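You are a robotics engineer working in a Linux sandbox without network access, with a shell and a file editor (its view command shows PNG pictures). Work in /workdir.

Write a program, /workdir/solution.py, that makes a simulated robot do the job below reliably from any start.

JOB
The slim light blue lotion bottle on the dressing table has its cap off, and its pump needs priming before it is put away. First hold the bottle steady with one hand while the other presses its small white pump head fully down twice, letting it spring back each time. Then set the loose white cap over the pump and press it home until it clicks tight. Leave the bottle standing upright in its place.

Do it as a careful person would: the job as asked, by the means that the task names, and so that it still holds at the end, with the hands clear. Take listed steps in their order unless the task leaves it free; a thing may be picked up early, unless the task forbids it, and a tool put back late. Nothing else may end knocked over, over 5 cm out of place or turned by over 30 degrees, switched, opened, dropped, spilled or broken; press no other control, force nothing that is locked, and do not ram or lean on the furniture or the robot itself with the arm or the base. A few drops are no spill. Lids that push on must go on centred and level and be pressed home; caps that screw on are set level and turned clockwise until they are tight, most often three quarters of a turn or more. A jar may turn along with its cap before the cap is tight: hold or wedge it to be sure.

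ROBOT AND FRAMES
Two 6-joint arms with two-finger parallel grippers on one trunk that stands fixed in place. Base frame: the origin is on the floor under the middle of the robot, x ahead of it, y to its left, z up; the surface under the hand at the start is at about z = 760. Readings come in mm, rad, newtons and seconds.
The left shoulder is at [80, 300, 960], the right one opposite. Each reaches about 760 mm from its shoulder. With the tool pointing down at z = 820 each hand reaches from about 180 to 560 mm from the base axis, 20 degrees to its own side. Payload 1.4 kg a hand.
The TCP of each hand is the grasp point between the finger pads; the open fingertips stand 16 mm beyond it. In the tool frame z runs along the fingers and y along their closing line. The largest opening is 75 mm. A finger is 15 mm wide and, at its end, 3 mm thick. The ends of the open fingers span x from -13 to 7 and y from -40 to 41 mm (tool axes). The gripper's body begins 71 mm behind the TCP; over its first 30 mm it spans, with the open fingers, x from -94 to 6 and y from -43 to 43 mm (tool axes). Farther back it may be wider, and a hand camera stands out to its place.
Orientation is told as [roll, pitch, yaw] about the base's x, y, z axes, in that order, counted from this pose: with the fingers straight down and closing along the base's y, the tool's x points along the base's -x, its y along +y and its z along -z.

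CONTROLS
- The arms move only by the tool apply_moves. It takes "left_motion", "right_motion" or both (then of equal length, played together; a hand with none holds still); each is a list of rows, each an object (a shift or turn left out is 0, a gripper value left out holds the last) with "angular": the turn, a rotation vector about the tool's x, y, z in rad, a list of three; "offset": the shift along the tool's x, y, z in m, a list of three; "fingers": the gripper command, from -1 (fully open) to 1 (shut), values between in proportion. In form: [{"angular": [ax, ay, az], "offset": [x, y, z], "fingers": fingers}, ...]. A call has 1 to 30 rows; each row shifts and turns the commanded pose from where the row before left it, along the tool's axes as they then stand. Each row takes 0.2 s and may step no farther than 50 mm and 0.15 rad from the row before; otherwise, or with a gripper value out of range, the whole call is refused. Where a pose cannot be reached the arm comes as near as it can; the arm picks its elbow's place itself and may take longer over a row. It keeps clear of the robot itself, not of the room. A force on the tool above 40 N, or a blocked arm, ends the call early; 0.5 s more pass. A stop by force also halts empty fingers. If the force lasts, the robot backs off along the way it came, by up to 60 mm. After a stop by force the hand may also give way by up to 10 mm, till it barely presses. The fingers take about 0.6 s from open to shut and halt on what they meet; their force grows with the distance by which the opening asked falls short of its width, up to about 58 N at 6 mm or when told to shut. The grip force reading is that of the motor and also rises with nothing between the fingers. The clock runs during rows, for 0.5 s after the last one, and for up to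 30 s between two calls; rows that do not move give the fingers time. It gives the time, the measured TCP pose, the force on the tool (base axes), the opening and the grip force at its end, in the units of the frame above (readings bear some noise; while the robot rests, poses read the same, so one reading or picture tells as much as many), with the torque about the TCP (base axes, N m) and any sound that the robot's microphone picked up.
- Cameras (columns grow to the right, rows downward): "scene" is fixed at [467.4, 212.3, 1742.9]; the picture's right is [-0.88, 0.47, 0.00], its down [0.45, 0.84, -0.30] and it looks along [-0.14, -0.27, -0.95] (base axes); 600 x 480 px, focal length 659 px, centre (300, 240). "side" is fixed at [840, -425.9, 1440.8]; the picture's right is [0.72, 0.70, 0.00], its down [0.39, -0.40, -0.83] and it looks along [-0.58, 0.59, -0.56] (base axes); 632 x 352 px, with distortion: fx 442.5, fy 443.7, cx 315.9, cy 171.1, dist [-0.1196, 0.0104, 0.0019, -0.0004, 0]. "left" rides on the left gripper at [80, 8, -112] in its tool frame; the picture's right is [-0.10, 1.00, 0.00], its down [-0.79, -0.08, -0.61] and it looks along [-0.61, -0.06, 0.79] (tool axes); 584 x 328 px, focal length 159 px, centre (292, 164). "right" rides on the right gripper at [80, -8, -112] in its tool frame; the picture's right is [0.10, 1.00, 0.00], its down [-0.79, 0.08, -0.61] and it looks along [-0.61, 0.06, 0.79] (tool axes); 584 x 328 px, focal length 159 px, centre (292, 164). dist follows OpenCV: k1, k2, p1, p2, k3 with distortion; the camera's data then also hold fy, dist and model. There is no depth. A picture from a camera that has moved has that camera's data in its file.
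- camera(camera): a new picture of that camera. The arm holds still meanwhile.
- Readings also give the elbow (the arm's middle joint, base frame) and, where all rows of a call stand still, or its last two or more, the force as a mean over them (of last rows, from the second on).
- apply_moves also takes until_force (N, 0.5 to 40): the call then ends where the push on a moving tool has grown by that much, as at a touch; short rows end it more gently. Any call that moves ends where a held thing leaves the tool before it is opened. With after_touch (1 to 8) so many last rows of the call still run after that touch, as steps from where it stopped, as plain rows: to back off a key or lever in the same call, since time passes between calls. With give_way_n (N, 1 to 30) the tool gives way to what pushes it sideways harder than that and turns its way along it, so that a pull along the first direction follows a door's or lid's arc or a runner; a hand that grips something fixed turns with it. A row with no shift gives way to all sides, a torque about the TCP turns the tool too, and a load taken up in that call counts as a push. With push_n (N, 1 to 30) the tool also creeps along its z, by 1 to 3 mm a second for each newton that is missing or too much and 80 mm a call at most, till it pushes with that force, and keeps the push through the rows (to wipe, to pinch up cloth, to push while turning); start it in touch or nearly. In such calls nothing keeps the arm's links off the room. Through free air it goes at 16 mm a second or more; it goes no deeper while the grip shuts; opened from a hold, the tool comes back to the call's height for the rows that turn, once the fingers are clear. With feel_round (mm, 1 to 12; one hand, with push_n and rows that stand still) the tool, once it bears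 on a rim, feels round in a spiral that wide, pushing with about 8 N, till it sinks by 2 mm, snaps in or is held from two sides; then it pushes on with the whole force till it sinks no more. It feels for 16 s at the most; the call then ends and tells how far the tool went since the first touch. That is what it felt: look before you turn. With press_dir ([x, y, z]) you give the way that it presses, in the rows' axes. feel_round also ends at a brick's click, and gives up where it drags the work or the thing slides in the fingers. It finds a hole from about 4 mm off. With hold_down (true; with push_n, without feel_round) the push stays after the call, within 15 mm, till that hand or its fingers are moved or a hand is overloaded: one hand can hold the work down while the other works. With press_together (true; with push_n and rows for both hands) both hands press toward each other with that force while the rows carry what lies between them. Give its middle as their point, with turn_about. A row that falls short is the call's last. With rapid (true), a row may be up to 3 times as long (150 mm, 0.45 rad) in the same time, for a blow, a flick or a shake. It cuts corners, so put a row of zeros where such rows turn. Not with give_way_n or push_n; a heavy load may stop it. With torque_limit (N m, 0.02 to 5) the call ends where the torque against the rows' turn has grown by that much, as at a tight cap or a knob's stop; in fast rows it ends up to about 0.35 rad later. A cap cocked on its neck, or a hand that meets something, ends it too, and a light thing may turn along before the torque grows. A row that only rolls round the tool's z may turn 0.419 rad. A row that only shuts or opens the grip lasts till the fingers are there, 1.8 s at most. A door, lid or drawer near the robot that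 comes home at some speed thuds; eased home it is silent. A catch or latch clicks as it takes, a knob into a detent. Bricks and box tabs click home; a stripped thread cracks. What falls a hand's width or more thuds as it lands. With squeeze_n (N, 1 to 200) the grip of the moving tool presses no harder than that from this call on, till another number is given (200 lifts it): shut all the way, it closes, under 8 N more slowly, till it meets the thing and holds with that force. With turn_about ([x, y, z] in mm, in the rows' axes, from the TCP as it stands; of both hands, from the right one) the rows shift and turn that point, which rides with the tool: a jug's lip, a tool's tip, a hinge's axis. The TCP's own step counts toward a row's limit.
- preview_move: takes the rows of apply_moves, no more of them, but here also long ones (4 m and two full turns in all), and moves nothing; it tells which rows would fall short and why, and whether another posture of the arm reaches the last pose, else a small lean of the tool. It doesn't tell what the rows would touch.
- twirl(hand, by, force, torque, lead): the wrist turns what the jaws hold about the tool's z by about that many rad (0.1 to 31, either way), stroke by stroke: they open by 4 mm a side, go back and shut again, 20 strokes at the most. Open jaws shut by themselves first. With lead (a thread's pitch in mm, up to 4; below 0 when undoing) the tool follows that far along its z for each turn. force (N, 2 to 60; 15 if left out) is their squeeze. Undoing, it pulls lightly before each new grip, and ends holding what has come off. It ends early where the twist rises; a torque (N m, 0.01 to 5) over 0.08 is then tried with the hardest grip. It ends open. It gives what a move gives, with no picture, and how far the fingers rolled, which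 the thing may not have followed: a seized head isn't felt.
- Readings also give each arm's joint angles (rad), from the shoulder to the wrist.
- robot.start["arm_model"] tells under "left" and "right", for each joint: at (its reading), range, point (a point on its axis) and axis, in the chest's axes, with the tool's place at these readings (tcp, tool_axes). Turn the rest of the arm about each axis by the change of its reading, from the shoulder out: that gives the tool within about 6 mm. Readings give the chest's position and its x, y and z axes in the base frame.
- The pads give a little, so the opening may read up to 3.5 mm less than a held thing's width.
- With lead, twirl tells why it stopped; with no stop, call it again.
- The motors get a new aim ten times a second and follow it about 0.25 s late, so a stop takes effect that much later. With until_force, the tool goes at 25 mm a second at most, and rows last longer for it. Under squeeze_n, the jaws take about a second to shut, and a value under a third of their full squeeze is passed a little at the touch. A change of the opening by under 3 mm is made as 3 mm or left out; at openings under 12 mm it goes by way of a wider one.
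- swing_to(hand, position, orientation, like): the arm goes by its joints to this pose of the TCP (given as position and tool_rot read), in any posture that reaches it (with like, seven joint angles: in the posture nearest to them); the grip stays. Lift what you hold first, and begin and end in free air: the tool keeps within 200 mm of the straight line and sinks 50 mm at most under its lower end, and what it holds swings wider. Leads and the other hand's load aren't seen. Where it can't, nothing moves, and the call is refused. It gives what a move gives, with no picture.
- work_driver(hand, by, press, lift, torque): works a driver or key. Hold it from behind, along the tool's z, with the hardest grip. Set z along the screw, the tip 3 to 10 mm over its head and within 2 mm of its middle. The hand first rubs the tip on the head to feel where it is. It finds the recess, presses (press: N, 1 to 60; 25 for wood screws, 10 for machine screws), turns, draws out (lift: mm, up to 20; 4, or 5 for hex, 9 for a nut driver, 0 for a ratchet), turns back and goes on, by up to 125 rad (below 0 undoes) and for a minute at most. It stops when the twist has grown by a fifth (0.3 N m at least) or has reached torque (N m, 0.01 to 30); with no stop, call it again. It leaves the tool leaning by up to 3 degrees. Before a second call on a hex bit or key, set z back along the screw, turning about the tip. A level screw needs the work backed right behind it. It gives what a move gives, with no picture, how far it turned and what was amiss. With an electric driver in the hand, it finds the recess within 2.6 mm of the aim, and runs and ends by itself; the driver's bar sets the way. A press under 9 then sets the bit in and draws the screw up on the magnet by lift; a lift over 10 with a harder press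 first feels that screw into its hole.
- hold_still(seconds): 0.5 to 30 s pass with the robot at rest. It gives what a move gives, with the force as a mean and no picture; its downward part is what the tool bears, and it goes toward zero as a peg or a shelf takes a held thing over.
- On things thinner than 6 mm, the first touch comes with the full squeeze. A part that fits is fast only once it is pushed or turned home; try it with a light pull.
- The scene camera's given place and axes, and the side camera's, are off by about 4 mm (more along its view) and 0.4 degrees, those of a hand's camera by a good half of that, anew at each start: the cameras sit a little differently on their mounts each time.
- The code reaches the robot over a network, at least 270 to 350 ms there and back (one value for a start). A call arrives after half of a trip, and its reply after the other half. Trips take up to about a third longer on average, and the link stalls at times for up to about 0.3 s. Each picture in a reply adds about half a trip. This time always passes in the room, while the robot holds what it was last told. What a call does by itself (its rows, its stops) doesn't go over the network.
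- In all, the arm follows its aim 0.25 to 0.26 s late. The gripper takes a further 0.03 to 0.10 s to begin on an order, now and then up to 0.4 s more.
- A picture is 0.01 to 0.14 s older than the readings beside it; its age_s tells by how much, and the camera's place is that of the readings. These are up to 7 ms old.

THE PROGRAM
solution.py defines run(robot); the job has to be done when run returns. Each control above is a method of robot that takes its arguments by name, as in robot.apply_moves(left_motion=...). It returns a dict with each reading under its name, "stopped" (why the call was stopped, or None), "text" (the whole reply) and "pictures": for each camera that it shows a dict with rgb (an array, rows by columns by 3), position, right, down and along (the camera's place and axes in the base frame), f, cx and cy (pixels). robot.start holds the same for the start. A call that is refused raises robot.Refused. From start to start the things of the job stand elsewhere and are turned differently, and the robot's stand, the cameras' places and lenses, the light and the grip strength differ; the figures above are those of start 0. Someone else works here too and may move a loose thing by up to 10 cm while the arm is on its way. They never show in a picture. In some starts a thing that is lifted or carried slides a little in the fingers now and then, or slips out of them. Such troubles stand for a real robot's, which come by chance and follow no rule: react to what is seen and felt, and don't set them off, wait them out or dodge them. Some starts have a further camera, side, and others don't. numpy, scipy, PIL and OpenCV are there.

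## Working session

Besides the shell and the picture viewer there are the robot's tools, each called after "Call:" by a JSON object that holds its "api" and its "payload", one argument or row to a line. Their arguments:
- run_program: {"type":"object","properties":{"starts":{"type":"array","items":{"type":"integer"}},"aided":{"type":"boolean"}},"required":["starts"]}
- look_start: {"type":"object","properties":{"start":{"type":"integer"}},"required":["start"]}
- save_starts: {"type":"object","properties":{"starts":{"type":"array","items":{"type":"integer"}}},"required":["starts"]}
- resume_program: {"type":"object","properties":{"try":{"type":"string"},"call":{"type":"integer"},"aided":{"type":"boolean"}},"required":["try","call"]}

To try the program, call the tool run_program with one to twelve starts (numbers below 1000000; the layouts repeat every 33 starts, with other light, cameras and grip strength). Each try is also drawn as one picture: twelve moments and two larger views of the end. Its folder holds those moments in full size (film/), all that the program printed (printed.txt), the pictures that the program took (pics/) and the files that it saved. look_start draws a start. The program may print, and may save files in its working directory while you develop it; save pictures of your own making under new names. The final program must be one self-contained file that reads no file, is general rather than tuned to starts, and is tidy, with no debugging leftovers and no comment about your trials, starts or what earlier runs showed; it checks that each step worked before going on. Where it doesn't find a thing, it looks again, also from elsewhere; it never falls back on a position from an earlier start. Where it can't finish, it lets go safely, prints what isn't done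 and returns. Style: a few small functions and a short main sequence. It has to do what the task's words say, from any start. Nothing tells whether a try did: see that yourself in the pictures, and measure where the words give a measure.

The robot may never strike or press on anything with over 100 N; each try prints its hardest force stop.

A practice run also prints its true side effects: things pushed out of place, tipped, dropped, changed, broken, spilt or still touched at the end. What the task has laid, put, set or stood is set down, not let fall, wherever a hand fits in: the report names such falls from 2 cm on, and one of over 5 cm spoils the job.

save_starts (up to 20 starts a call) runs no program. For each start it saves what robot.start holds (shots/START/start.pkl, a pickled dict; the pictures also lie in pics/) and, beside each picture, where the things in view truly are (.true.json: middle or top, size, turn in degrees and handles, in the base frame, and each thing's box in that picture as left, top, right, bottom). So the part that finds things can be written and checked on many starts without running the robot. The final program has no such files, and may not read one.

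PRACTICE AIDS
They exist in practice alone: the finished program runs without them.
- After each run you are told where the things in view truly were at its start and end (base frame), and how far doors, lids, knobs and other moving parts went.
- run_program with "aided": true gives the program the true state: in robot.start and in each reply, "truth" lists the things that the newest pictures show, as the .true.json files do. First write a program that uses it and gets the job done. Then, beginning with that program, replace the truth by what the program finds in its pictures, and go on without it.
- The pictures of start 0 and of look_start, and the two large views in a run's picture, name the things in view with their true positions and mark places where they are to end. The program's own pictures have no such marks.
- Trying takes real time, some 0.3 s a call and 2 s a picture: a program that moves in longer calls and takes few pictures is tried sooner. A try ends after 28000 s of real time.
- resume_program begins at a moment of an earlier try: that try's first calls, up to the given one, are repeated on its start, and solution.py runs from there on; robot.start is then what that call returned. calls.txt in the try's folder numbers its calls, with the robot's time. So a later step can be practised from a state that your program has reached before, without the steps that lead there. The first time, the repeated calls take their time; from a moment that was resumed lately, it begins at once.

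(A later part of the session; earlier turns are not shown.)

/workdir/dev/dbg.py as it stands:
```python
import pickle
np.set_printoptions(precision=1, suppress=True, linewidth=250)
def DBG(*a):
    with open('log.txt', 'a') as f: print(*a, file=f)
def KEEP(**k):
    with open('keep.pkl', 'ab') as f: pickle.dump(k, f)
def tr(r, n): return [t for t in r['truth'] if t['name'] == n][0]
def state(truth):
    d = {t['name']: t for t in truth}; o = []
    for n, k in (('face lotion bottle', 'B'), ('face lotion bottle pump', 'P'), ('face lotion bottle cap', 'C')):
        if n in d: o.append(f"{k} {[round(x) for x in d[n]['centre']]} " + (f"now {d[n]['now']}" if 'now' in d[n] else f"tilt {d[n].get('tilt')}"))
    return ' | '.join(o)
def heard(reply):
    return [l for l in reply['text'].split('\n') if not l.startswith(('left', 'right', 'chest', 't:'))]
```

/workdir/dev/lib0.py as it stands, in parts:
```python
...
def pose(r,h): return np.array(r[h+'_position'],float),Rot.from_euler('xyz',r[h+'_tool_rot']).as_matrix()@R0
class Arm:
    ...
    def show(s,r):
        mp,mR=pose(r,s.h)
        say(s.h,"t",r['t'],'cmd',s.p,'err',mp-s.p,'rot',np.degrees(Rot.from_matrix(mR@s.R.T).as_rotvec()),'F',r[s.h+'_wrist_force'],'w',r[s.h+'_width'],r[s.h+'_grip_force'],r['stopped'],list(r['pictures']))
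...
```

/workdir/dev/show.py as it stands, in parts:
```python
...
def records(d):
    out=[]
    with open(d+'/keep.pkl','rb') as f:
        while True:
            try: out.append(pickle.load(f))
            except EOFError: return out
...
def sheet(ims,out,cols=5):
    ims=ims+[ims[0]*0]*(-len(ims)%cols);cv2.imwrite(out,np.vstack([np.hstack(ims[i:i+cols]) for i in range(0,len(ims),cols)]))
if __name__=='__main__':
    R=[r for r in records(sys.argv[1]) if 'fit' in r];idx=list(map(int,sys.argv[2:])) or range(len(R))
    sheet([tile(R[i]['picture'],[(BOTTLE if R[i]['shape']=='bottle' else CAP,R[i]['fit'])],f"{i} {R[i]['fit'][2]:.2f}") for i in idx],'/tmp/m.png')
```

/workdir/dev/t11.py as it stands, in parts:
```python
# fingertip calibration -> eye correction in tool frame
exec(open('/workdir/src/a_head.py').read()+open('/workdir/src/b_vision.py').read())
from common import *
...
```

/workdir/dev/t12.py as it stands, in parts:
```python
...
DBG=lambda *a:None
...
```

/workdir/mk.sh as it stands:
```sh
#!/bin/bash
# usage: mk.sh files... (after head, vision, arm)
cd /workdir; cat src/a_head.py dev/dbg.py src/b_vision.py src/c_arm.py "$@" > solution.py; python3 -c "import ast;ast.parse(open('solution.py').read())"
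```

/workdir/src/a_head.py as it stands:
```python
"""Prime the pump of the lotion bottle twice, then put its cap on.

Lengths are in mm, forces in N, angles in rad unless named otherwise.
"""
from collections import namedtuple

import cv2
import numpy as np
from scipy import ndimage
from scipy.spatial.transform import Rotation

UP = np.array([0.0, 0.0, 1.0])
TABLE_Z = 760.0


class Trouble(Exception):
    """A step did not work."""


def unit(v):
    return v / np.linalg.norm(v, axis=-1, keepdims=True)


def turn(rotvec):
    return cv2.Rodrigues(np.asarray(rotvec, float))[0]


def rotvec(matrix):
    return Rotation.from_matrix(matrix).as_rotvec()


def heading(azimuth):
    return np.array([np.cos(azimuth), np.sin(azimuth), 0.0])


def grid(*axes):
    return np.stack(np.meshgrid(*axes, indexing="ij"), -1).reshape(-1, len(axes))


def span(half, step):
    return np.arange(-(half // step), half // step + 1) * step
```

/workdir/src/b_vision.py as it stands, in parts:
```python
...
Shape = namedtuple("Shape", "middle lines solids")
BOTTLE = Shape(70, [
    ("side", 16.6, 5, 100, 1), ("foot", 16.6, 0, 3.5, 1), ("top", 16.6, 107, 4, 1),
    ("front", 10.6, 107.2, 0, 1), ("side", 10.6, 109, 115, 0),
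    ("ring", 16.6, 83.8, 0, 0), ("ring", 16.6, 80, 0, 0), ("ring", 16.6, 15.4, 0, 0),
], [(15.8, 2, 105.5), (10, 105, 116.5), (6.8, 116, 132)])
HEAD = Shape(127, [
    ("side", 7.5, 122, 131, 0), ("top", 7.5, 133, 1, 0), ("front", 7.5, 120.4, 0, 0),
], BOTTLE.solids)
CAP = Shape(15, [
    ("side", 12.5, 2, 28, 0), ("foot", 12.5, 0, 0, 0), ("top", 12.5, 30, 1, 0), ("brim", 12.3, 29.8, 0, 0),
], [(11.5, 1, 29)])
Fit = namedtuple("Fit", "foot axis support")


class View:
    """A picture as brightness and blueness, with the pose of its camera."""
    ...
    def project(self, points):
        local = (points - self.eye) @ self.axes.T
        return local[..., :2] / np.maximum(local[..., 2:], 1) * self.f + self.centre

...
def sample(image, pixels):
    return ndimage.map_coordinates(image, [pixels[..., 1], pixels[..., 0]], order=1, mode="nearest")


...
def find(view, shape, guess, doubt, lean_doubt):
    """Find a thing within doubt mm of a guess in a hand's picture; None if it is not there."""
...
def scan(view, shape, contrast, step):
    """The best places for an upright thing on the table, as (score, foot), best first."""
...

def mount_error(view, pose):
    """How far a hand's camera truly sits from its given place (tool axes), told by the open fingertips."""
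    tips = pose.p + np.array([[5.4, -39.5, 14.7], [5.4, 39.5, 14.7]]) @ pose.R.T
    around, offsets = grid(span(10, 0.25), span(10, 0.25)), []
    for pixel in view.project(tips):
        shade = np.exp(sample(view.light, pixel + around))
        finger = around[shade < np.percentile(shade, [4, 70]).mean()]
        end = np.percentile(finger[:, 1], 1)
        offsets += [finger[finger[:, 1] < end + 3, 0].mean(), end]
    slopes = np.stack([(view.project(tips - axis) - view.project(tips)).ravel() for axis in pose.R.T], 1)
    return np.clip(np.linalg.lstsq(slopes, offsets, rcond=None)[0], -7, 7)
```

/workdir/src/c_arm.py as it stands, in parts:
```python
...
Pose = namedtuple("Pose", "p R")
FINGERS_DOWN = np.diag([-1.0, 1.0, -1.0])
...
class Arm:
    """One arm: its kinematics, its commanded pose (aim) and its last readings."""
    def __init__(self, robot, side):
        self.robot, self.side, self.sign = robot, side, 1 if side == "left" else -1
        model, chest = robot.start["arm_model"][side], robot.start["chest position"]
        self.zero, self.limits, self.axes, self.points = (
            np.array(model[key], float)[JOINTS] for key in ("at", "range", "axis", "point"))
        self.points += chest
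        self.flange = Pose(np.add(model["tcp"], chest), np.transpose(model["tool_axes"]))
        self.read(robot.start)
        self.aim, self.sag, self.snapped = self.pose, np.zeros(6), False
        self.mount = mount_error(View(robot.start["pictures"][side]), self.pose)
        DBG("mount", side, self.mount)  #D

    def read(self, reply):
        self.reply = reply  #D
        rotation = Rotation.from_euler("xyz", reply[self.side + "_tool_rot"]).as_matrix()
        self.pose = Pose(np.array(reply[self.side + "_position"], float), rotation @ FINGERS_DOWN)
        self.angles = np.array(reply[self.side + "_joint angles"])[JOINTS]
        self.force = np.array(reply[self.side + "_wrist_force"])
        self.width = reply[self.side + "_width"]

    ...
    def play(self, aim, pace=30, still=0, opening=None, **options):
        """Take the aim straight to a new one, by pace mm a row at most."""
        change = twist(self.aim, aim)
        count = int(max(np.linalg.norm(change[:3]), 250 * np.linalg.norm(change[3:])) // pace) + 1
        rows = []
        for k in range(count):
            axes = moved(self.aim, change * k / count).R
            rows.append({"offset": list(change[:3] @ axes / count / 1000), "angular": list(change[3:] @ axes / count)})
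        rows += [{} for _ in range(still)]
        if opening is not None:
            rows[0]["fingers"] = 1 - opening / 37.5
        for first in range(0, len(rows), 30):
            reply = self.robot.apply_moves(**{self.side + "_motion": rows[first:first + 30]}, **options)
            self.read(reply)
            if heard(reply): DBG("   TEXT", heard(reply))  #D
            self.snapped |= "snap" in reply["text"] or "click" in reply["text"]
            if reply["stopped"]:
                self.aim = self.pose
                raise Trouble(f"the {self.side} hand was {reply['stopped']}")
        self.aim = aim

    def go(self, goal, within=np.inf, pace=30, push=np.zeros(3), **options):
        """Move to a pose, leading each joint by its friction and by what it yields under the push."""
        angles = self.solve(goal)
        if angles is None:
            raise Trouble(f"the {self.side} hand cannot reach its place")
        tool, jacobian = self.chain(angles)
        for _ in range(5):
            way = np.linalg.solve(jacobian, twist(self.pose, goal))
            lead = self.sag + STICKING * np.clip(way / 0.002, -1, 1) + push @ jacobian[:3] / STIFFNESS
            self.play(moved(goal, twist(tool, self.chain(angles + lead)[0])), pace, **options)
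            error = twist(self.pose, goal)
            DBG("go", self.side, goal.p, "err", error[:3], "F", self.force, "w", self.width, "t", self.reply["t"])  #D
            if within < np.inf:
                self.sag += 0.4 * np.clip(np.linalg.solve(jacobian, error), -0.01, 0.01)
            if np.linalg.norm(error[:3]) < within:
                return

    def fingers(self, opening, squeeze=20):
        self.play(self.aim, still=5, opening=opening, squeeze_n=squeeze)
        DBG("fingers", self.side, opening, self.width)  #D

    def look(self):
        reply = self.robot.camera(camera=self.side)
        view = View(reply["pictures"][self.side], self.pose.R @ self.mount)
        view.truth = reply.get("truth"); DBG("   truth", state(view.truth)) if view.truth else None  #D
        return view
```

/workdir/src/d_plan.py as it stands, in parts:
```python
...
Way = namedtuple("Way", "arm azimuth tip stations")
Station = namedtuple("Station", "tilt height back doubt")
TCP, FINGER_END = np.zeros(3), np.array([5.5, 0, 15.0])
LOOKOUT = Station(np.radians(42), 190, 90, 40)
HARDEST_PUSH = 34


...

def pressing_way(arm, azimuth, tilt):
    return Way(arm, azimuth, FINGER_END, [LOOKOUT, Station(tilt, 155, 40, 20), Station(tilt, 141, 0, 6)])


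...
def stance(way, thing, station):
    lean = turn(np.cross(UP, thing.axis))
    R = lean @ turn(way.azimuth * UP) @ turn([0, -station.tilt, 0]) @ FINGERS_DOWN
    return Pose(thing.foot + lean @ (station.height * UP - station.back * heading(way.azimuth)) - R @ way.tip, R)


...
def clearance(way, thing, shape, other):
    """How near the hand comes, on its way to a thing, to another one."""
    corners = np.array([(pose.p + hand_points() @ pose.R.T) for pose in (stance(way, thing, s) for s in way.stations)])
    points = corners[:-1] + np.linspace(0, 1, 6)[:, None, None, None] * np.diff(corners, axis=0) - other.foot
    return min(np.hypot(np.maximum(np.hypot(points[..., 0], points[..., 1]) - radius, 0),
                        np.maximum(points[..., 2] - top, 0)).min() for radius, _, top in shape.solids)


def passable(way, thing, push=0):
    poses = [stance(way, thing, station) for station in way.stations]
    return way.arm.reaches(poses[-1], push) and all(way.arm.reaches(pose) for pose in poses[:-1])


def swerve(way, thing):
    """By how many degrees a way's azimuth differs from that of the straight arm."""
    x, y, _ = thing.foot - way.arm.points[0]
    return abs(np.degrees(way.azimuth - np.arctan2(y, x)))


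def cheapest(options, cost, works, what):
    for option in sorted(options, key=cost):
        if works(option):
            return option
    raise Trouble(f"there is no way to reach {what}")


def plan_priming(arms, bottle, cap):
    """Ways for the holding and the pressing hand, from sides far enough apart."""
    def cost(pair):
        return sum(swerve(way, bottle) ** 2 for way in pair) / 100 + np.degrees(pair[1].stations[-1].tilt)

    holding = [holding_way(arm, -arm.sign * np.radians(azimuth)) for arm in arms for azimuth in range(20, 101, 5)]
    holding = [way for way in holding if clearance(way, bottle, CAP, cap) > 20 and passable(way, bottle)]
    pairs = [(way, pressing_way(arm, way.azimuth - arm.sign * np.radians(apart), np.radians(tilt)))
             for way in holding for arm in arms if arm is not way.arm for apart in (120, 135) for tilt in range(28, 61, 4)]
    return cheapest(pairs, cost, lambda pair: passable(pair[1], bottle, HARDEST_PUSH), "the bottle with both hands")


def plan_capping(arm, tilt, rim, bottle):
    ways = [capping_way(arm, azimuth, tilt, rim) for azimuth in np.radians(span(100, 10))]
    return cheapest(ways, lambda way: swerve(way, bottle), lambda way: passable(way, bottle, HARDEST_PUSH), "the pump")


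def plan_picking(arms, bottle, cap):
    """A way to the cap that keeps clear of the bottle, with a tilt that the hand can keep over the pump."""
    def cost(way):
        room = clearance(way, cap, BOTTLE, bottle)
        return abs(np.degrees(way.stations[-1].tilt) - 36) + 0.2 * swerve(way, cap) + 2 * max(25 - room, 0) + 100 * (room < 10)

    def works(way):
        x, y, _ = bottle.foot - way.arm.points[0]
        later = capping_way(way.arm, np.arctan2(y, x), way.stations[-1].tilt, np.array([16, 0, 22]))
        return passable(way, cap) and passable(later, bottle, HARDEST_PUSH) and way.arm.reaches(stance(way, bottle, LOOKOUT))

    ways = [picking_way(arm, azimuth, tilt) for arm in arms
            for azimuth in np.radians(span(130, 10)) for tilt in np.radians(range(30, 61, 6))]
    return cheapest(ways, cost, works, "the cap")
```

Call:
{"api": "run_program", "payload": {
  "starts": [2,3],
  "aided": true
}}

```text
start 2: the program ran to its end; ended at 380 s after 241 calls; force stops 0; side effects: pile face lotion/cap is still touched; picture: runs/014_start2/film.png
truly, at the start (base frame, mm): face lotion bottle middle [369.0, -144.0, 818.0], turned 135.0 degrees; face lotion bottle pump middle [369.0, -144.0, 886.0], slid to -0.0 (shut 0.0, open 4.0); honey cream jar lid middle [625.0, 365.0, 797.0], turned -75.0 degrees; honey cream jar middle [625.0, 365.0, 780.0], turned -75.0 degrees; aloe cream jar lid middle [660.0, 280.0, 803.0], turned -15.0 degrees; face lotion bottle cap middle [440.0, 50.0, 775.0], turned -90.0 degrees; expired clay mask jar lid middle [640.0, 190.0, 798.0], turned -90.0 degrees; aloe cream jar middle [660.0, 280.0, 782.0], turned -15.0 degrees; expired clay mask jar middle [640.0, 190.0, 781.0], turned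 -90.0 degrees; shea butter jar lid middle [678.0, 339.0, 795.0], turned -16.0 degrees; shea butter jar middle [678.0, 339.0, 779.0], turned -16.0 degrees; sleep cream jar lid middle [660.0, 445.0, 797.0], turned -132.0 degrees; give-away box middle [700.0, -320.0, 805.0], turned -92.0 degrees; lip balm stick cap middle [640.0, 110.0, 816.0], turned -90.0 degrees; sleep cream jar middle [660.0, 445.0, 781.0], turned -132.0 degrees; lip balm stick middle [640.0, 110.0, 792.0], turned -90.0 degrees
truly, at the end (base frame, mm): face lotion bottle middle [357.0, -130.0, 819.0], turned 136.0 degrees; face lotion bottle pump middle [355.0, -123.0, 887.0], slid to -0.0 (shut 0.0, open 4.0); face lotion bottle cap middle [356.0, -125.0, 885.0], turned -113.0 degrees; square bin middle [690.0, -80.0, 787.0], turned -87.0 degrees; lip balm stick cap middle [660.0, 60.0, 816.0], turned -70.0 degrees; lip balm stick middle [660.0, 60.0, 792.0], turned -70.0 degrees; lip balm stick cap middle [640.0, 110.0, 816.0], turned -90.0 degrees; give-away box middle [700.0, -320.0, 805.0], turned -92.0 degrees; lip balm stick middle [640.0, 110.0, 792.0], turned -90.0 degrees; cooling gel jar lid middle [717.0, 57.0, 798.0], turned -22.0 degrees; cooling gel jar middle [717.0, 57.0, 780.0], turned -22.0 degrees; expired clay mask jar lid middle [640.0, 190.0, 798.0], turned -90.0 degrees; expired clay mask jar middle [640.0, 190.0, 781.0], turned -90.0 degrees; lip salve pot lid middle [705.0, 130.0, 777.0], turned -60.0 degrees; lip salve pot middle [705.0, 130.0, 769.0], turned -60.0 degrees
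truly, parts that move: face lotion bottle pump slides from 0 (shut) to 4 (open) mm: -0 at the start, -0 to -0 on the way, -0 at the end

start 3: the program ran to its end; ended at 299 s after 198 calls; force stops 0; side effects: pile face lotion/cap is still touched; picture: runs/014_start3/film.png
truly, at the start (base frame, mm): face lotion bottle middle [432.0, -73.0, 818.0], turned 90.0 degrees; face lotion bottle pump middle [432.0, -73.0, 886.0], slid to -0.0 (shut 0.0, open 4.0); honey cream jar lid middle [625.0, 365.0, 797.0], turned -75.0 degrees; honey cream jar middle [625.0, 365.0, 780.0], turned -75.0 degrees; face lotion bottle cap middle [440.0, 50.0, 775.0], turned -90.0 degrees; aloe cream jar lid middle [660.0, 280.0, 803.0], turned -15.0 degrees; expired clay mask jar lid middle [640.0, 190.0, 798.0], turned -90.0 degrees; aloe cream jar middle [660.0, 280.0, 782.0], turned -15.0 degrees; expired clay mask jar middle [640.0, 190.0, 781.0], turned -90.0 degrees; shea butter jar lid middle [678.0, 339.0, 795.0], turned -16.0 degrees; shea butter jar middle [678.0, 339.0, 779.0], turned -16.0 degrees; sleep cream jar lid middle [660.0, 445.0, 797.0], turned -132.0 degrees; lip balm stick cap middle [640.0, 110.0, 816.0], turned -90.0 degrees; give-away box middle [700.0, -320.0, 805.0], turned -92.0 degrees; lip balm stick middle [640.0, 110.0, 792.0], turned -90.0 degrees; enzyme mask jar lid middle [702.0, 244.0, 783.0], turned 5.0 degrees
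truly, at the end (base frame, mm): face lotion bottle middle [439.0, -68.0, 818.0], turned 86.0 degrees; face lotion bottle pump middle [440.0, -68.0, 887.0], slid to -0.0 (shut 0.0, open 4.0); face lotion bottle cap middle [415.0, -82.0, 895.0], turned -44.0 degrees; lip balm stick cap middle [660.0, 60.0, 816.0], turned -70.0 degrees; square bin middle [690.0, -80.0, 787.0], turned -87.0 degrees; lip balm stick middle [660.0, 60.0, 792.0], turned -70.0 degrees; lip balm stick cap middle [640.0, 110.0, 816.0], turned -90.0 degrees; lip balm stick middle [640.0, 110.0, 792.0], turned -90.0 degrees; honey cream jar lid middle [625.0, 365.0, 797.0], turned -75.0 degrees; honey cream jar middle [625.0, 365.0, 780.0], turned -75.0 degrees; cooling gel jar lid middle [717.0, 57.0, 798.0], turned -22.0 degrees; cooling gel jar middle [717.0, 57.0, 780.0], turned -22.0 degrees; aloe cream jar lid middle [660.0, 280.0, 803.0], turned -15.0 degrees; expired clay mask jar lid middle [640.0, 190.0, 798.0], turned -90.0 degrees; sleep cream jar lid middle [660.0, 445.0, 797.0], turned -132.0 degrees; expired clay mask jar middle [640.0, 190.0, 781.0], turned -90.0 degrees
truly, parts that move: face lotion bottle pump slides from 0 (shut) to 4 (open) mm: -0 at the start, -0 to -0 on the way, -0 at the end
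```

```bash
cd /workdir && for s in 2 3; do echo == $s; grep -E '^M |^grip' runs/014_start$s/log.txt | cut -c1-420; done
```

```text
== 2
grip [11.3 -0.3 18.9] 38.1
M trial 10 3 0 | a: T -6,1,121.5 Bt 0.0,0.0 Ct 9 Fz 0 | b: T -6,1,116.5 Bt 0.0,0.0 Ct 10 Fz 0 | c: T -2,1,113.5 Bt 0.8,0.1 Ct 10 Fz 1 | d: T 1,-1,111.5 Bt 0.4,-0.4 Ct 0 Fz -2
M trial 10 3 0 | a: T -6,2,120.5 Bt 0.0,0.0 Ct 9 Fz -2 | b: T -6,2,119.5 Bt 0.0,0.0 Ct 10 Fz 2 | c: T -2,0,115.5 Bt 1.2,0.5 Ct 10 Fz -0 | d: T 1,1,114.5 Bt 0.0,0.0 Ct 0 Fz -1
M trial 10 3 1 | a: T -8,3,121.5 Bt 0.0,0.0 Ct 9 Fz 0 | b: T -7,2,118.5 Bt 0.0,0.0 Ct 10 Fz 4 | c: T -4,0,115.4 Bt 0.8,0.1 Ct 10 Fz 0 | d: T 1,-1,112.5 Bt 0.0,0.0 Ct 0 Fz -1
M trial 10 3 -1 | a: T -8,3,121.5 Bt 0.0,0.0 Ct 9 Fz -2 | b: T -7,3,118.5 Bt 0.0,0.0 Ct 10 Fz 2 | c: T -4,0,116.5 Bt 0.4,0.4 Ct 10 Fz -0 | d: T 1,-1,116.5 Bt 0.0,0.0 Ct 0 Fz 0
M trial 10 5 0 | a: T -7,4,122.5 Bt 0.0,0.0 Ct 10 Fz -2 | b: T -8,3,117.5 Bt 0.0,0.0 Ct 10 Fz 1 | c: T -3,1,115.4 Bt 1.5,0.9 Ct 10 Fz 1 | d: T 0,0,111.5 Bt 0.8,0.1 Ct 0 Fz -0
M trial 10 1 0 | a: T -3,1,119.5 Bt 0.0,0.0 Ct 9 Fz -0 | b: T -3,1,115.5 Bt 0.8,0.1 Ct 10 Fz 1 | c: T -2,0,114.5 Bt 1.2,0.5 Ct 10 Fz -0 | d: T 0,0,111.5 Bt 0.4,-0.4 Ct 0 Fz -0
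M trial 6 3 0 | a: T -5,2,120.5 Bt 0.0,0.0 Ct 6 Fz -1 | b: T -5,2,118.5 Bt 0.0,0.0 Ct 7 Fz 1 | c: T -2,1,115.5 Bt 0.8,0.1 Ct 6 Fz -1 | d: T 0,0,114.5 Bt 0.0,0.0 Ct 1 Fz -1
M trial 6 3 0 | a: T -4,1,121.5 Bt 0.0,0.0 Ct 6 Fz 1 | b: T -5,2,117.5 Bt 0.0,0.0 Ct 7 Fz 1 | c: T -1,-0,114.5 Bt 0.8,0.1 Ct 6 Fz 1 | d: T -0,0,112.5 Bt 0.4,-0.4 Ct 1 Fz -0
M trial -10 -3 0 | a: T 10,1,115.5 Bt 0.0,0.0 Ct 11 Fz -1 | b: T 10,1,115.5 Bt 0.0,0.0 Ct 10 Fz 2 | c: T 8,1,114.6 Bt 0.4,-0.4 Ct 10 Fz -0 | d: T 8,1,116.5 Bt 0.0,0.0 Ct 0 Fz 2
M trial 0 0 0 | a: T -1,-1,119.5 Bt 0.0,0.0 Ct 0 Fz -1 | feel: T -1,1,110.5 Bt -1.2,0.3 Ct 6 Fz 0 | ['the left tool went since the first touch: [-3.5, 5.9, -8.2]', 'stopped in row 3 (left hand): it sank and bears again, or is held from two sides; the commanded pose is now the measured one']
M trial 0 2 0 | a: T 2,2,116.5 Bt 0.0,0.0 Ct 4 Fz -1 | feel: T 1,3,116.5 Bt 0.0,0.0 Ct 2 Fz 6 | ['the left tool went since the first touch: [-4.4, 7.4, -2.4]']
M trial 0 2 1 | a: T 8,-0,111.2 Bt -16.5,2.6 Ct 12 Fz -1 | feel: T -1,1,107.5 Bt -0.8,-0.1 Ct 3 Fz 7 | ['the left tool went since the first touch: [3.2, -8.9, -4.7]']
== 3
grip [20.3  0.7 17.6] 35.5
M trial 10 3 0 | a: T -6,-2,117.5 Bt 0.0,0.0 Ct 11 Fz -1 | b: T -3,-2,112.5 Bt 0.0,0.0 Ct 11 Fz 0 | c: T -2,0,110.4 Bt 1.8,-0.4 Ct 10 Fz 0 | d: T 0,0,112.5 Bt -0.3,-0.5 Ct 2 Fz 0
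M trial 10 3 0 | a: T -5,-1,117.5 Bt 0.0,0.0 Ct 10 Fz 0 | b: T -3,-1,114.5 Bt 0.0,0.0 Ct 10 Fz 2 | c: T -1,-0,110.5 Bt 0.0,0.0 Ct 8 Fz 0 | d: T 0,0,112.5 Bt 0.0,0.0 Ct 2 Fz -0
M trial 10 3 1 | a: T -4,-1,117.5 Bt 0.0,0.0 Ct 9 Fz -2 | b: T -3,-1,114.5 Bt 0.0,0.0 Ct 9 Fz 1 | c: T -3,-1,111.4 Bt 2.1,0.1 Ct 9 Fz -1 | d: T 1,0,113.5 Bt 0.0,0.0 Ct 2 Fz -1
M trial 10 3 -1 | a: T -4,0,118.5 Bt 0.0,0.0 Ct 9 Fz 2 | b: T -3,1,115.5 Bt 0.0,0.0 Ct 9 Fz 2 | c: T -1,-0,109.5 Bt 0.0,0.0 Ct 8 Fz -2 | d: T 0,0,114.5 Bt 0.0,0.0 Ct 2 Fz -0
M trial 10 5 0 | a: T -8,-1,118.5 Bt 0.0,0.0 Ct 8 Fz 1 | b: T -6,-1,114.4 Bt 1.3,-0.1 Ct 9 Fz 3 | c: T -2,0,114.4 Bt 3.3,0.1 Ct 9 Fz 0 | d: T 0,-1,114.5 Bt 0.0,0.0 Ct 2 Fz 1
M trial 10 1 0 | a: T -3,-1,117.5 Bt 0.0,0.0 Ct 8 Fz -0 | b: T -3,-1,112.5 Bt 0.0,0.0 Ct 8 Fz 1 | c: T -1,-0,110.5 Bt 0.0,0.0 Ct 7 Fz -0 | d: T 0,0,112.5 Bt 0.0,0.0 Ct 2 Fz -1
M trial 6 3 0 | a: T -5,1,117.5 Bt 0.0,0.0 Ct 3 Fz -2 | b: T -1,0,116.5 Bt 0.3,0.5 Ct 4 Fz 3 | c: T -2,1,116.4 Bt 3.3,0.1 Ct 5 Fz 1 | d: T -0,0,115.5 Bt 1.8,-0.4 Ct 2 Fz 1
M trial 6 3 0 | a: T -4,-0,118.5 Bt 0.0,0.0 Ct 3 Fz -1 | b: T -3,-1,115.5 Bt 0.0,0.0 Ct 4 Fz 1 | c: T -0,-0,113.5 Bt 2.1,0.1 Ct 3 Fz 1 | d: T 1,0,113.5 Bt 0.0,0.0 Ct 3 Fz -1
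M trial -10 -3 0 | a: T 4,1,124.5 Bt 0.0,0.0 Ct 13 Fz -0 | b: T 5,1,119.5 Bt 0.0,0.0 Ct 13 Fz 1 | c: T 5,1,119.5 Bt 0.0,0.0 Ct 13 Fz 1 | d: T 4,0,115.5 Bt 0.0,0.0 Ct 5 Fz 2
M trial 0 0 0 | a: T 4,0,117.5 Bt 0.0,0.0 Ct 5 Fz -0 | feel: T 24,1,111.2 Bt -0.8,-0.2 Ct 36 Fz 1 | ['the right tool went since the first touch: [12.2, 7.2, -6.7]', 'stopped in row 3 (right hand): it sank and bears again, or is held from two sides; the commanded pose is now the measured one']
M trial 0 2 0 | a: T -7,0,120.5 Bt 0.0,0.0 Ct 43 Fz 1 | feel: T 6,-5,116.0 Bt -3.5,2.0 Ct 86 Fz -0 | ['the right tool went since the first touch: [-6.6, -4.6, -15.1]', 'stopped in row 3 (right hand): it sank and bears again, or is held from two sides; the commanded pose is now the measured one']
M trial 0 2 1 | a: T -10,1,132.5 Bt 0.0,0.0 Ct 93 Fz 2 | feel: T -5,2,114.0 Bt 6.2,0.4 Ct 96 Fz 5 | ['the right tool went since the first touch: [8.0, 4.9, 0.0]']
```

```bash
cd /workdir && cat > dev/t13.py <<'EOF'
import sys
exec(open('/workdir/dev/show.py').read().split("if __name__")[0])
ims=[]
for s in (0,2,5):
    R=[r for r in records(f'/workdir/runs/012_start{s}') if r['shape']=='bottle' and r['doubt']==3]
    for r in R[:6]:
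        v=View(r['picture']);foot,axis,sup=r['fit']
        now=[t for t in r['truth'] if t['name']=='face lotion bottle pump'][0]['now']
        c=v.project(foot+118*axis);z=4;size=200
        M=np.array([[-z,0,size/2+z*c[0]],[0,-z,size/2+z*c[1]]],float)
        im=cv2.warpAffine(np.ascontiguousarray(r['picture']['rgb'][...,::-1]),M,(size,size),flags=cv2.INTER_CUBIC)
        cv2.putText(im,f"{s} {now} {sup:.2f}",(3,13),0,0.45,(0,255,255),1);ims.append(im)
sheet(ims,'/tmp/m.png',6)
EOF
python3 dev/t13.py
```

```text
(no output)
```

View /tmp/m.png

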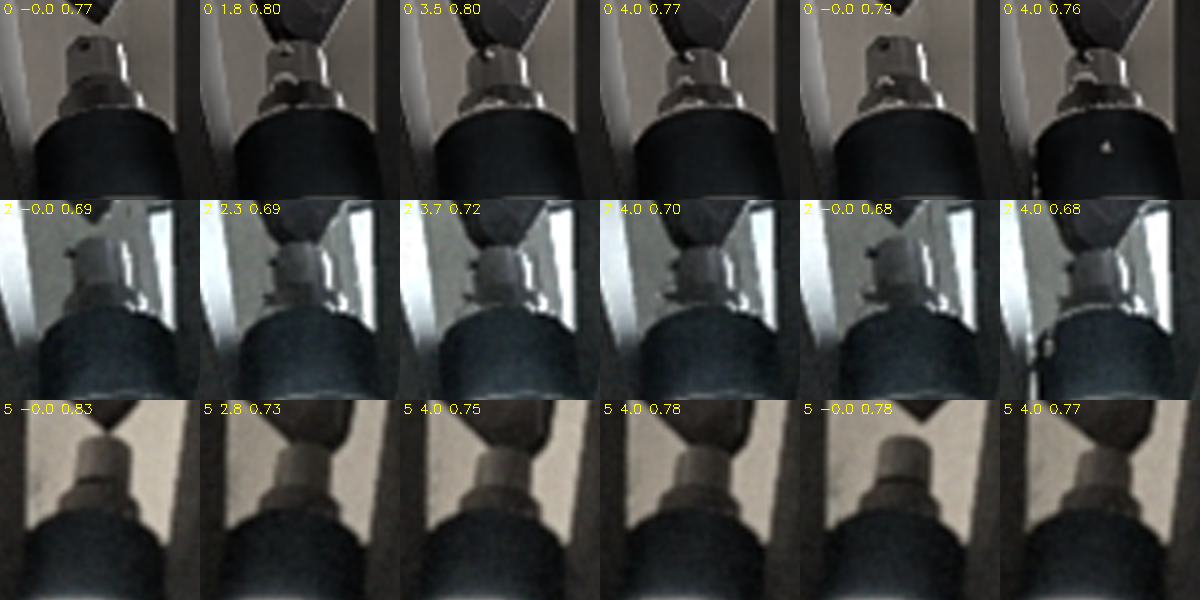

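```bash
cd /workdir && cat > dev/t14.py <<'EOF'
import sys
exec(open('/workdir/dev/show.py').read().split("if __name__")[0])
np.set_printoptions(precision=2,suppress=True,linewidth=200)
def profile(view,bottle,radius,heights):
    toward=unit(np.cross(np.cross(bottle.axis,view.eye-bottle.foot),bottle.axis))
    ring=np.array([turn(a*bottle.axis)@toward for a in span(0.6,0.15)])*radius
    return sample(view.light,view.project(bottle.foot+ring+heights[:,None,None]*bottle.axis)).mean(1)
H=np.arange(122,139,0.25)
for s in (0,2,5):
    R=[r for r in records(f'/workdir/runs/012_start{s}') if r['shape']=='bottle' and r['doubt']==3]
    for r in R:
        v=View(r['picture']);b=Fit(*r['fit'])
        now=[t for t in r['truth'] if t['name']=='face lotion bottle pump'][0]['now']
        p=profile(v,b,7.5,H);g=ndimage.gaussian_filter1d(p,2,order=1,mode='nearest')*4
        print(s,now,'dark edge',H[g.argmin()],round(g.min(),2),'any',H[np.abs(g).argmax()],(p-p[12])[16:60:4])
EOF
python3 dev/t14.py
```

```text
0 -0.0 dark edge 136.5 -0.18 any 132.0 [-0.    0.01 -0.05 -0.19 -0.16 -0.08  0.14  0.39  0.43  0.39  0.19]
0 1.8 dark edge 130.75 -0.47 any 130.75 [-0.03 -0.09  0.05  0.12  0.02 -0.52 -0.79 -0.84 -0.77 -0.66 -0.58]
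0 3.5 dark edge 129.0 -0.37 any 129.0 [ 0.05  0.1  -0.05 -0.36 -0.75 -0.76 -0.67 -0.63 -0.53 -0.48 -0.46]
0 4.0 dark edge 128.25 -0.47 any 128.25 [ 0.    0.03 -0.25 -0.75 -0.81 -0.73 -0.63 -0.56 -0.5  -0.46 -0.44]
0 -0.0 dark edge 128.25 -0.11 any 132.0 [ 0.01  0.03 -0.03 -0.16 -0.15 -0.07  0.16  0.4   0.45  0.44  0.45]
0 4.0 dark edge 128.25 -0.43 any 128.25 [-0.04 -0.04 -0.34 -0.77 -0.81 -0.78 -0.73 -0.66 -0.61 -0.56 -0.49]
0 -0.0 dark edge 128.5 -0.11 any 132.0 [ 0.01  0.03 -0.02 -0.15 -0.16 -0.07  0.13  0.37  0.42  0.42  0.42]
2 -0.0 dark edge 137.5 -0.13 any 132.5 [0.01 0.02 0.04 0.06 0.07 0.09 0.15 0.31 0.4  0.43 0.4 ]
2 2.3 dark edge 131.25 -0.35 any 131.25 [ 0.03  0.05  0.07  0.09  0.07 -0.21 -0.55 -0.68 -0.65 -0.62 -0.56]
2 3.7 dark edge 130.0 -0.41 any 130.0 [ 0.02  0.06  0.11  0.05 -0.36 -0.7  -0.8  -0.73 -0.61 -0.54 -0.51]
2 4.0 dark edge 130.0 -0.35 any 130.0 [ 0.02  0.04  0.06 -0.09 -0.43 -0.72 -0.74 -0.68 -0.63 -0.55 -0.5 ]
2 -0.0 dark edge 137.75 -0.13 any 132.25 [0.02 0.04 0.06 0.08 0.07 0.11 0.21 0.36 0.43 0.41 0.33]
2 4.0 dark edge 128.5 -0.29 any 128.5 [ 0.01  0.01 -0.16 -0.48 -0.63 -0.63 -0.58 -0.53 -0.48 -0.45 -0.41]
2 -0.0 dark edge 135.0 -0.18 any 135.0 [ 0.01  0.03  0.06  0.08  0.09  0.09  0.15  0.26  0.14 -0.03 -0.2 ]
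5 -0.0 dark edge 134.75 -0.26 any 134.75 [ 0.01  0.02  0.02  0.01  0.02  0.2   0.47  0.6   0.48  0.19 -0.04]
5 2.8 dark edge 130.0 -0.2 any 130.0 [ 0.01  0.02  0.02 -0.03 -0.23 -0.42 -0.49 -0.47 -0.44 -0.4  -0.39]
5 4.0 dark edge 129.0 -0.22 any 129.0 [ 0.02  0.03 -0.06 -0.28 -0.5  -0.54 -0.52 -0.52 -0.51 -0.44 -0.4 ]
5 4.0 dark edge 129.25 -0.24 any 129.25 [ 0.02  0.03 -0.01 -0.22 -0.49 -0.59 -0.58 -0.55 -0.53 -0.45 -0.39]
5 -0.0 dark edge 138.0 -0.27 any 131.75 [0.02 0.04 0.03 0.02 0.01 0.22 0.55 0.82 0.89 0.89 0.82]
5 4.0 dark edge 129.5 -0.14 any 129.5 [ 0.01  0.03  0.03 -0.08 -0.23 -0.35 -0.44 -0.5  -0.49 -0.45 -0.44]
5 -0.0 dark edge 134.0 -0.22 any 134.0 [ 0.02  0.03  0.02  0.01  0.01  0.11  0.22  0.19 -0.02 -0.23 -0.38]
```

```bash
cd /workdir && cp -r src src_v1 && python3 - <<'EOF'
import re
p='/workdir/src/b_vision.py';s=open(p).read()
s=s.replace('''HEAD = Shape(127, [
    ("side", 7.5, 122, 131, 0), ("top", 7.5, 133, 1, 0), ("front", 7.5, 120.4, 0, 0),
], BOTTLE.solids)
''','')
s=s.replace('''Fit = namedtuple("Fit", "foot axis support")
''','''HEAD_RADIUS, HEAD_TOP, STROKE = 7.5, 133, 4
COLLAR_TOP, CAP_LOOSE, CAP_HEIGHT = 116, 111, 30
Fit = namedtuple("Fit", "foot axis support")
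''')
s=s.replace('''def mount_error(''','''def head_edges(view, bottle, heights):
    """How steeply the brightness changes at these heights, up the near side of the pump head."""
    toward = unit(np.cross(np.cross(bottle.axis, view.eye - bottle.foot), bottle.axis))
    arc = np.array([turn(angle * bottle.axis) @ toward for angle in span(0.6, 0.15)]) * HEAD_RADIUS
    light = sample(view.light, view.project(bottle.foot + arc + heights[:, None, None] * bottle.axis)).mean(1)
    return np.gradient(ndimage.gaussian_filter1d(light, 2, mode="nearest"), heights)


def mount_error(''')
open(p,'w').write(s)

p='/workdir/src/c_arm.py';s=open(p).read()
s=s.replace('''self.aim, self.sag, self.snapped = self.pose, np.zeros(6), False''','''self.aim, self.sag, self.trail, self.snapped = self.pose, np.zeros(6), [], False''')
s=s.replace('''"t", self.reply["t"])  #D''','''"t", self.reply["t"], "|", state(self.reply.get("truth", [])))  #D''')
s=s.replace('''        view = View(reply["pictures"][self.side], self.pose.R @ self.mount)
        view.truth = reply.get("truth"); DBG("   truth", state(view.truth)) if view.truth else None  #D
''','''        self.read(reply)
        view = View(reply["pictures"][self.side], self.pose.R @ self.mount)
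        view.truth = reply.get("truth")  #D
''')
open(p,'w').write(s)

p='/workdir/src/d_plan.py';s=open(p).read()
s=s.replace('''HARDEST_PUSH = 34
''','''HARDEST_PUSH = 38
HOOK = np.radians(12)
''')
s=s.replace('''def pressing_way(arm, azimuth, tilt):
    return Way(arm, azimuth, FINGER_END, [LOOKOUT, Station(tilt, 155, 40, 20), Station(tilt, 141, 0, 6)])''','''def pressing_way(arm, azimuth, tilt, top):
    return Way(arm, azimuth, FINGER_END, [LOOKOUT, Station(tilt, top + 22, 40, 20), Station(tilt, top + 8, 0, 6)])''')
s=s.replace('''def plan_priming(arms, bottle, cap):''','''def plan_pressing(arms, bottle, top, cap):''')
s=s.replace('''if clearance(way, bottle, CAP, cap) > 20 and passable(way, bottle)]''','''if passable(way, bottle) and (not cap or clearance(way, bottle, CAP, cap) > 20)]''')
s=s.replace('''np.radians(apart), np.radians(tilt)))''','''np.radians(apart), np.radians(tilt), top))''')
s=s.replace('''    return cheapest(ways, lambda way: swerve(way, bottle), lambda way: passable(way, bottle, HARDEST_PUSH), "the pump")''','''    return cheapest(ways, lambda way: swerve(way, bottle), lambda way: passable(way, bottle), "the pump")''')
s=s.replace('''way.stations[-1].tilt, np.array([16, 0, 22]))
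        return passable(way, cap) and passable(later, bottle, HARDEST_PUSH) and''','''way.stations[-1].tilt - HOOK, np.array([13, 0, 19]))
        return passable(way, cap) and passable(later, bottle) and''')
s=s.replace("np.radians(range(30, 61, 6))","np.radians(range(30, 51, 4))").replace("- 36) + 0.2","- 38) + 0.2")
open(p,'w').write(s)
EOF
cat > src/e_job.py <<'EOF'
# ---------------------------------------------------------------- the job

class Job:
    """What is known and what is done so far."""

    def __init__(self, robot):
        self.robot = robot
        self.arms = [Arm(robot, side) for side in ("left", "right")]
        self.bottle = self.cap = None       # where they were last seen from afar
        self.carrier = self.grip = None     # the arm that has the cap, and the cap in its tool frame
        self.strokes, self.cap_set = 0, False

    def cap_tight(self):
        return self.cap_set and any(arm.snapped for arm in self.arms)


def survey(job, with_cap=True):
    """Find the bottle and the cap with the scene camera."""
    reply = job.robot.camera(camera="scene")
    view = View(reply["pictures"]["scene"])
    found = scan(view, BOTTLE, blue_contrast, 3)
    KEEP(scene=view.picture, truth=reply.get("truth"))  #D
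    DBG("survey bottle", [(round(s, 2), f) for s, f in found[:2]], state(reply.get("truth", [])))  #D
    score, foot = max(((score + 0.2 * bool(job.bottle and np.linalg.norm(foot - job.bottle.foot) < 20), foot)
                       for score, foot in found), key=lambda item: item[0])
    if score < 0.38:
        raise Trouble("the bottle is not to be seen")
    job.bottle = Fit(foot, UP, score)
    if not with_cap:
        return
    bottle = view.project(foot + np.arange(0, 140, 10)[:, None] * UP)
    for score, foot in scan(view, CAP, edge_contrast, 1.5):
        if score > 0.55 and np.linalg.norm(bottle - view.project(foot + 20 * UP), axis=1).min() > 0.02 * view.f:
            job.cap = Fit(foot, UP, score)
            DBG("survey cap", round(score, 2), foot)  #D
            return
    raise Trouble("the cap is not to be seen")


def withdraw(arm):
    """Go back the way the hand came, then out of the scene camera's way."""
    while arm.trail:
        arm.go(arm.trail.pop(), pace=20)
    if arm.pose.p[2] < TABLE_Z + 170:
        arm.go(Pose(np.r_[arm.pose.p[:2], TABLE_Z + 185], arm.pose.R))
    rotation = turn(-0.3 * arm.sign * UP) @ turn([0, -0.6, 0]) @ FINGERS_DOWN
    arm.go(Pose(np.array([370, 350 * arm.sign, TABLE_Z + 210]), rotation))


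def sight(view, shape, guess, doubt):
    lean_doubt = 0.015 + doubt / 900 if shape is BOTTLE else 0.002
    thing = find(view, shape, guess, doubt, lean_doubt)
    if thing is None:
        raise Trouble(f"the {'bottle' if shape is BOTTLE else 'cap'} is not where it was")
    return thing


def approach(way, shape, thing, stations):
    """Go from station to station, looking at the thing from each. Returns where the arm finds it."""
    for station in stations:
        for _ in range(3 if station is way.stations[-1] else 1):
            goal = stance(way, thing, station)
            if np.linalg.norm(goal.p - way.arm.pose.p) > 1.5:
                way.arm.go(goal, within=station.doubt / 4, pace=min(station.doubt + 5, 30))
                thing = sight(way.arm.look(), shape, thing, station.doubt)
        if station is not way.stations[-1]:
            way.arm.trail.append(goal)
    return thing


def take_hold(job, top, cap):
    """Grip the bottle with one hand and bring the other one's fingertips over its top."""
    holding, pressing = plan_pressing(job.arms, job.bottle, top, cap)
    holder = holding.arm
    DBG("PLAN hold", holder.side, np.degrees(np.array([holding.azimuth, pressing.azimuth, pressing.stations[-1].tilt])))  #D
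    holder.fingers(75)
    pressing.arm.fingers(0)
    held = approach(holding, BOTTLE, job.bottle, holding.stations[:2])
    bottle = approach(pressing, BOTTLE, job.bottle, pressing.stations[:2])
    held = approach(holding, BOTTLE, held, holding.stations[2:])
    holder.fingers(0, squeeze=30)
    if not 28 < holder.width < 37:
        raise Trouble("the bottle is not in the hand")
    return holder, held, pressing, bottle


def let_go(job):
    """Lift the pressing hand off, open the one that holds the bottle, and take both away."""
    for arm in sorted(job.arms, key=lambda arm: arm.width > 27):
        if 27 < arm.width < 70:
            arm.fingers(75)
        withdraw(arm)


def push_down(way, bottle, height, enough=lambda: False):
    """Press on the bottle's top with the fingertips, harder and harder up to a firm push."""
    arm, touch, push = way.arm, stance(way, bottle, way.stations[-1]._replace(height=height)), 14
    arm.go(touch, pace=5)
    for _ in range(5):
        arm.go(touch, pace=10, push=-push * bottle.axis, still=2)
        DBG("PUSH", round(push), arm.force, state(arm.reply.get("truth", [])))  #D
        if enough() or arm.force[2] > 27 or push == HARDEST_PUSH:
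            return
        push = min(push + min(30 - arm.force[2], 13), HARDEST_PUSH)


def prime(job):
    """Hold the bottle and work the pump, watching its head with the holding hand's camera."""
    survey(job)
    holder, held, way, bottle = take_hold(job, HEAD_TOP, job.cap)
    heights = np.arange(HEAD_TOP - 7, HEAD_TOP + 2, 0.25)

    def edges():
        nonlocal held
        view = holder.look()
        held = sight(view, BOTTLE, held, 5)
        return head_edges(view, held, heights)

    while job.strokes < 2:
        bottle = approach(way, BOTTLE, bottle, way.stations[-1:])
        at_rest = edges()
        push_down(way, bottle, HEAD_TOP - STROKE / 2)
        pressed, force = edges() - at_rest, way.arm.force[2]
        way.arm.go(stance(way, bottle, way.stations[-1]), pace=15)
        edge = pressed.argmin()
        released = edges() - at_rest
        DBG("STROKE", heights[edge], round(pressed[edge], 2), round(released[edge], 2), force)  #D
        if force < 15 or pressed[edge] > -0.05 or heights[edge] > HEAD_TOP - STROKE / 2:
            raise Trouble("the pump head did not go down")
        if released[edge] < 0.6 * pressed[edge]:
            raise Trouble("the pump head did not spring back")
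        job.strokes += 1
        bottle = sight(way.arm.look(), BOTTLE, bottle, 8)
    let_go(job)


def cap_in_hand(job, view):
    """Find the cap between the fingers anew, as it may have slid."""
    arm = job.carrier
    if not 21 < arm.width < 28:
        job.carrier = None
        raise Trouble("the cap is not in the hand")
    guess = Fit(arm.pose.p + arm.pose.R @ job.grip.foot, arm.pose.R @ job.grip.axis, 1)
    cap = find(view, CAP, guess, 8, 0.03) or guess
    job.grip = Fit((cap.foot - arm.pose.p) @ arm.pose.R, cap.axis @ arm.pose.R, cap.support)
    DBG("GRIP", job.grip.foot, np.degrees(np.arctan2(-job.grip.axis[0], -job.grip.axis[2])).round(1), round(cap.support, 2))  #D
    return cap


def pick_cap(job):
    survey(job)
    way = plan_picking(job.arms, job.bottle, job.cap)
    arm = way.arm
    DBG("PLAN pick", arm.side, np.degrees(np.array([way.azimuth, way.stations[-1].tilt])))  #D
    arm.fingers(50)
    arm.go(stance(way, job.bottle, LOOKOUT))
    bottle = sight(arm.look(), BOTTLE, job.bottle, LOOKOUT.doubt)
    offset = turn(np.cross(UP, bottle.axis)) @ (job.cap.foot - job.bottle.foot)
    cap = approach(way, CAP, bottle._replace(foot=bottle.foot + offset), way.stations[:2])
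    for station in way.stations[2:]:
        arm.go(stance(way, cap, station), within=1.5, pace=10)
        sight(arm.look(), CAP, cap, station.doubt)
    arm.fingers(0)
    job.carrier, job.grip = arm, Fit((cap.foot - arm.pose.p) @ arm.pose.R, cap.axis @ arm.pose.R, 1)
    arm.trail.clear()
    arm.go(stance(way, cap, way.stations[-1]._replace(height=195)))
    cap_in_hand(job, arm.look())


def cap_stance(way, bottle, grip, height, back=0, tip=0):
    """The pose that puts the cap's rim at a height over the bottle's foot, its near side tipped down."""
    tilt = np.arctan2(-grip.axis[0], -grip.axis[2])
    return stance(way._replace(tip=grip.foot), bottle, Station(tilt - tip, height, back, 0))


def set_cap(job):
    """Lower the cap over the pump, hook its near rim behind the collar, level it and let go."""
    arm = job.carrier
    way = plan_capping(arm, np.arctan2(-job.grip.axis[0], -job.grip.axis[2]), job.grip.foot, job.bottle)
    DBG("PLAN cap", np.degrees(np.array([way.azimuth, way.stations[-1].tilt])))  #D
    bottle = approach(way, BOTTLE, job.bottle, way.stations[:2])
    for _ in range(4):
        for height in (HEAD_TOP + 8, HEAD_TOP + 5, COLLAR_TOP + 10):
            arm.go(cap_stance(way, bottle, job.grip, height), within=1.2, pace=8)
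            view = arm.look()
            bottle = sight(view, BOTTLE, bottle, 6)
            cap_in_hand(job, view)
        arm.go(cap_stance(way, bottle, job.grip, COLLAR_TOP + 4, 3, HOOK), within=1, pace=5)
        DBG("HOOK a", rel(arm, way))  #D
        for height, back, tip, push in ((COLLAR_TOP - 2.5, 3, HOOK, 0), (COLLAR_TOP - 3, -3, HOOK, 1),
                                        (CAP_LOOSE, -1, 0, 2), (CAP_LOOSE, 0, 0, 3)):
            arm.go(cap_stance(way, bottle, job.grip, height, back, tip), pace=3, push=-push * bottle.axis)
            DBG("HOOK", rel(arm, way))  #D
        view = arm.look()
        seen = sight(view, BOTTLE, bottle, 8)
        rim = cap_in_hand(job, view).foot - seen.foot
        DBG("SEAT", round(rim @ seen.axis, 1), rim - (rim @ seen.axis) * seen.axis, rel(arm, way))  #D
        if arm.snapped or rim @ seen.axis < COLLAR_TOP - 2 and np.linalg.norm(np.cross(rim, seen.axis)) < 5:
            arm.play(arm.pose, pace=5)
            arm.fingers(60)
            job.carrier, job.cap_set = None, True
            DBG("RELEASED", rel(arm, way))  #D
            arm.go(cap_stance(way, bottle, job.grip, HEAD_TOP + 15, 10), pace=10)
            return withdraw(arm)
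    arm.go(cap_stance(way, bottle, job.grip, HEAD_TOP + 10), pace=8)
    raise Trouble("the cap does not go over the collar")


def press_cap(job):
    """Hold the bottle and press the cap home."""
    survey(job, with_cap=False)
    top = CAP_LOOSE + CAP_HEIGHT
    _, _, way, bottle = take_hold(job, top, None)
    bottle = approach(way, BOTTLE, bottle, way.stations[-1:])
    push_down(way, bottle, top - 2, job.cap_tight)
    way.arm.go(stance(way, bottle, way.stations[-1]), pace=15)
    if not job.cap_tight():
        raise Trouble("the cap did not click")
    let_go(job)


def run(robot):
    job = Job(robot)
    for _ in range(3):
        try:
            let_go(job)
            if job.strokes < 2:
                prime(job)
            if not job.cap_set:
                if job.carrier is None:
                    pick_cap(job)
                else:
                    survey(job, with_cap=False)
                set_cap(job)
            if not job.cap_tight():
                press_cap(job)
            break
        except Trouble as trouble:
            print("Trouble:", trouble)
            DBG("TROUBLE", trouble)  #D
    DBG("END", job.strokes, job.cap_tight(), state(robot.camera(camera="scene").get("truth", [])))  #D
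EOF
cat >> dev/dbg.py <<'EOF'
def rel(arm, way):
    d = {t['name']: t for t in arm.reply.get('truth', [])}
    if not all(k in d for k in ('face lotion bottle pump', 'face lotion bottle cap')): return f"Fz {arm.force[2]:.0f}"
    P, C = d['face lotion bottle pump'], d['face lotion bottle cap']
    ax = -np.array(P['axis']); r = np.array(C['centre']) - P['centre']; lat = r - (r @ ax) * ax
    f, l = heading(way.azimuth), heading(way.azimuth + np.pi / 2)
    return f"T {lat @ f:.0f},{lat @ l:.0f},{r @ ax + 126.5 - 15:.1f} Bt {np.degrees(ax @ f):.1f},{np.degrees(ax @ l):.1f} Ct {C['tilt']} Fz {arm.force[2]:.0f}" + (f" now {P['now']}" if P['now'] else "")
EOF
./mk.sh src/d_plan.py src/e_job.py; cat dev/t12.py
```

```text
import time,sys
exec(''.join(open('/workdir/'+f).read() for f in('src/a_head.py','dev/dbg.py','src/b_vision.py','src/c_arm.py','src/d_plan.py')))
DBG=lambda *a:None
from common import load,truth
class Rb: pass
for s in range(33):
    d=load(s);r=Rb();r.start=d;arms=[Arm(r,x) for x in('left','right')]
    b,c=(Fit(np.r_[truth(d,n)['centre'][:2],760],UP,1) for n in('face lotion bottle','face lotion bottle cap'))
    t=time.time();D=lambda x:round(np.degrees(x))
    try:
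        h,p=plan_priming(arms,b,c);o=f"hold {h.arm.side[0]} {D(h.azimuth)} ({swerve(h,b):.0f}) press {D(p.azimuth)} ({swerve(p,b):.0f}) th {D(p.stations[-1].tilt)} q {h.arm.solve(stance(h,b,h.stations[-1]))[3:]}{h.arm.solve(stance(h,b,h.stations[1]))[3:]}"
    except Trouble as e: o=str(e)
    t1=time.time()
    try:
        w=plan_picking(arms,b,c);o+=f" | pick {w.arm.side[0]} {D(w.azimuth)} ({swerve(w,c):.0f}) th {D(w.stations[-1].tilt)} room {clearance(w,c,BOTTLE,b):.0f}"
    except Trouble as e: o+=str(e)
    print(s,b.foot[:2],c.foot[:2],o,round(t1-t,1),round(time.time()-t1,1))
```

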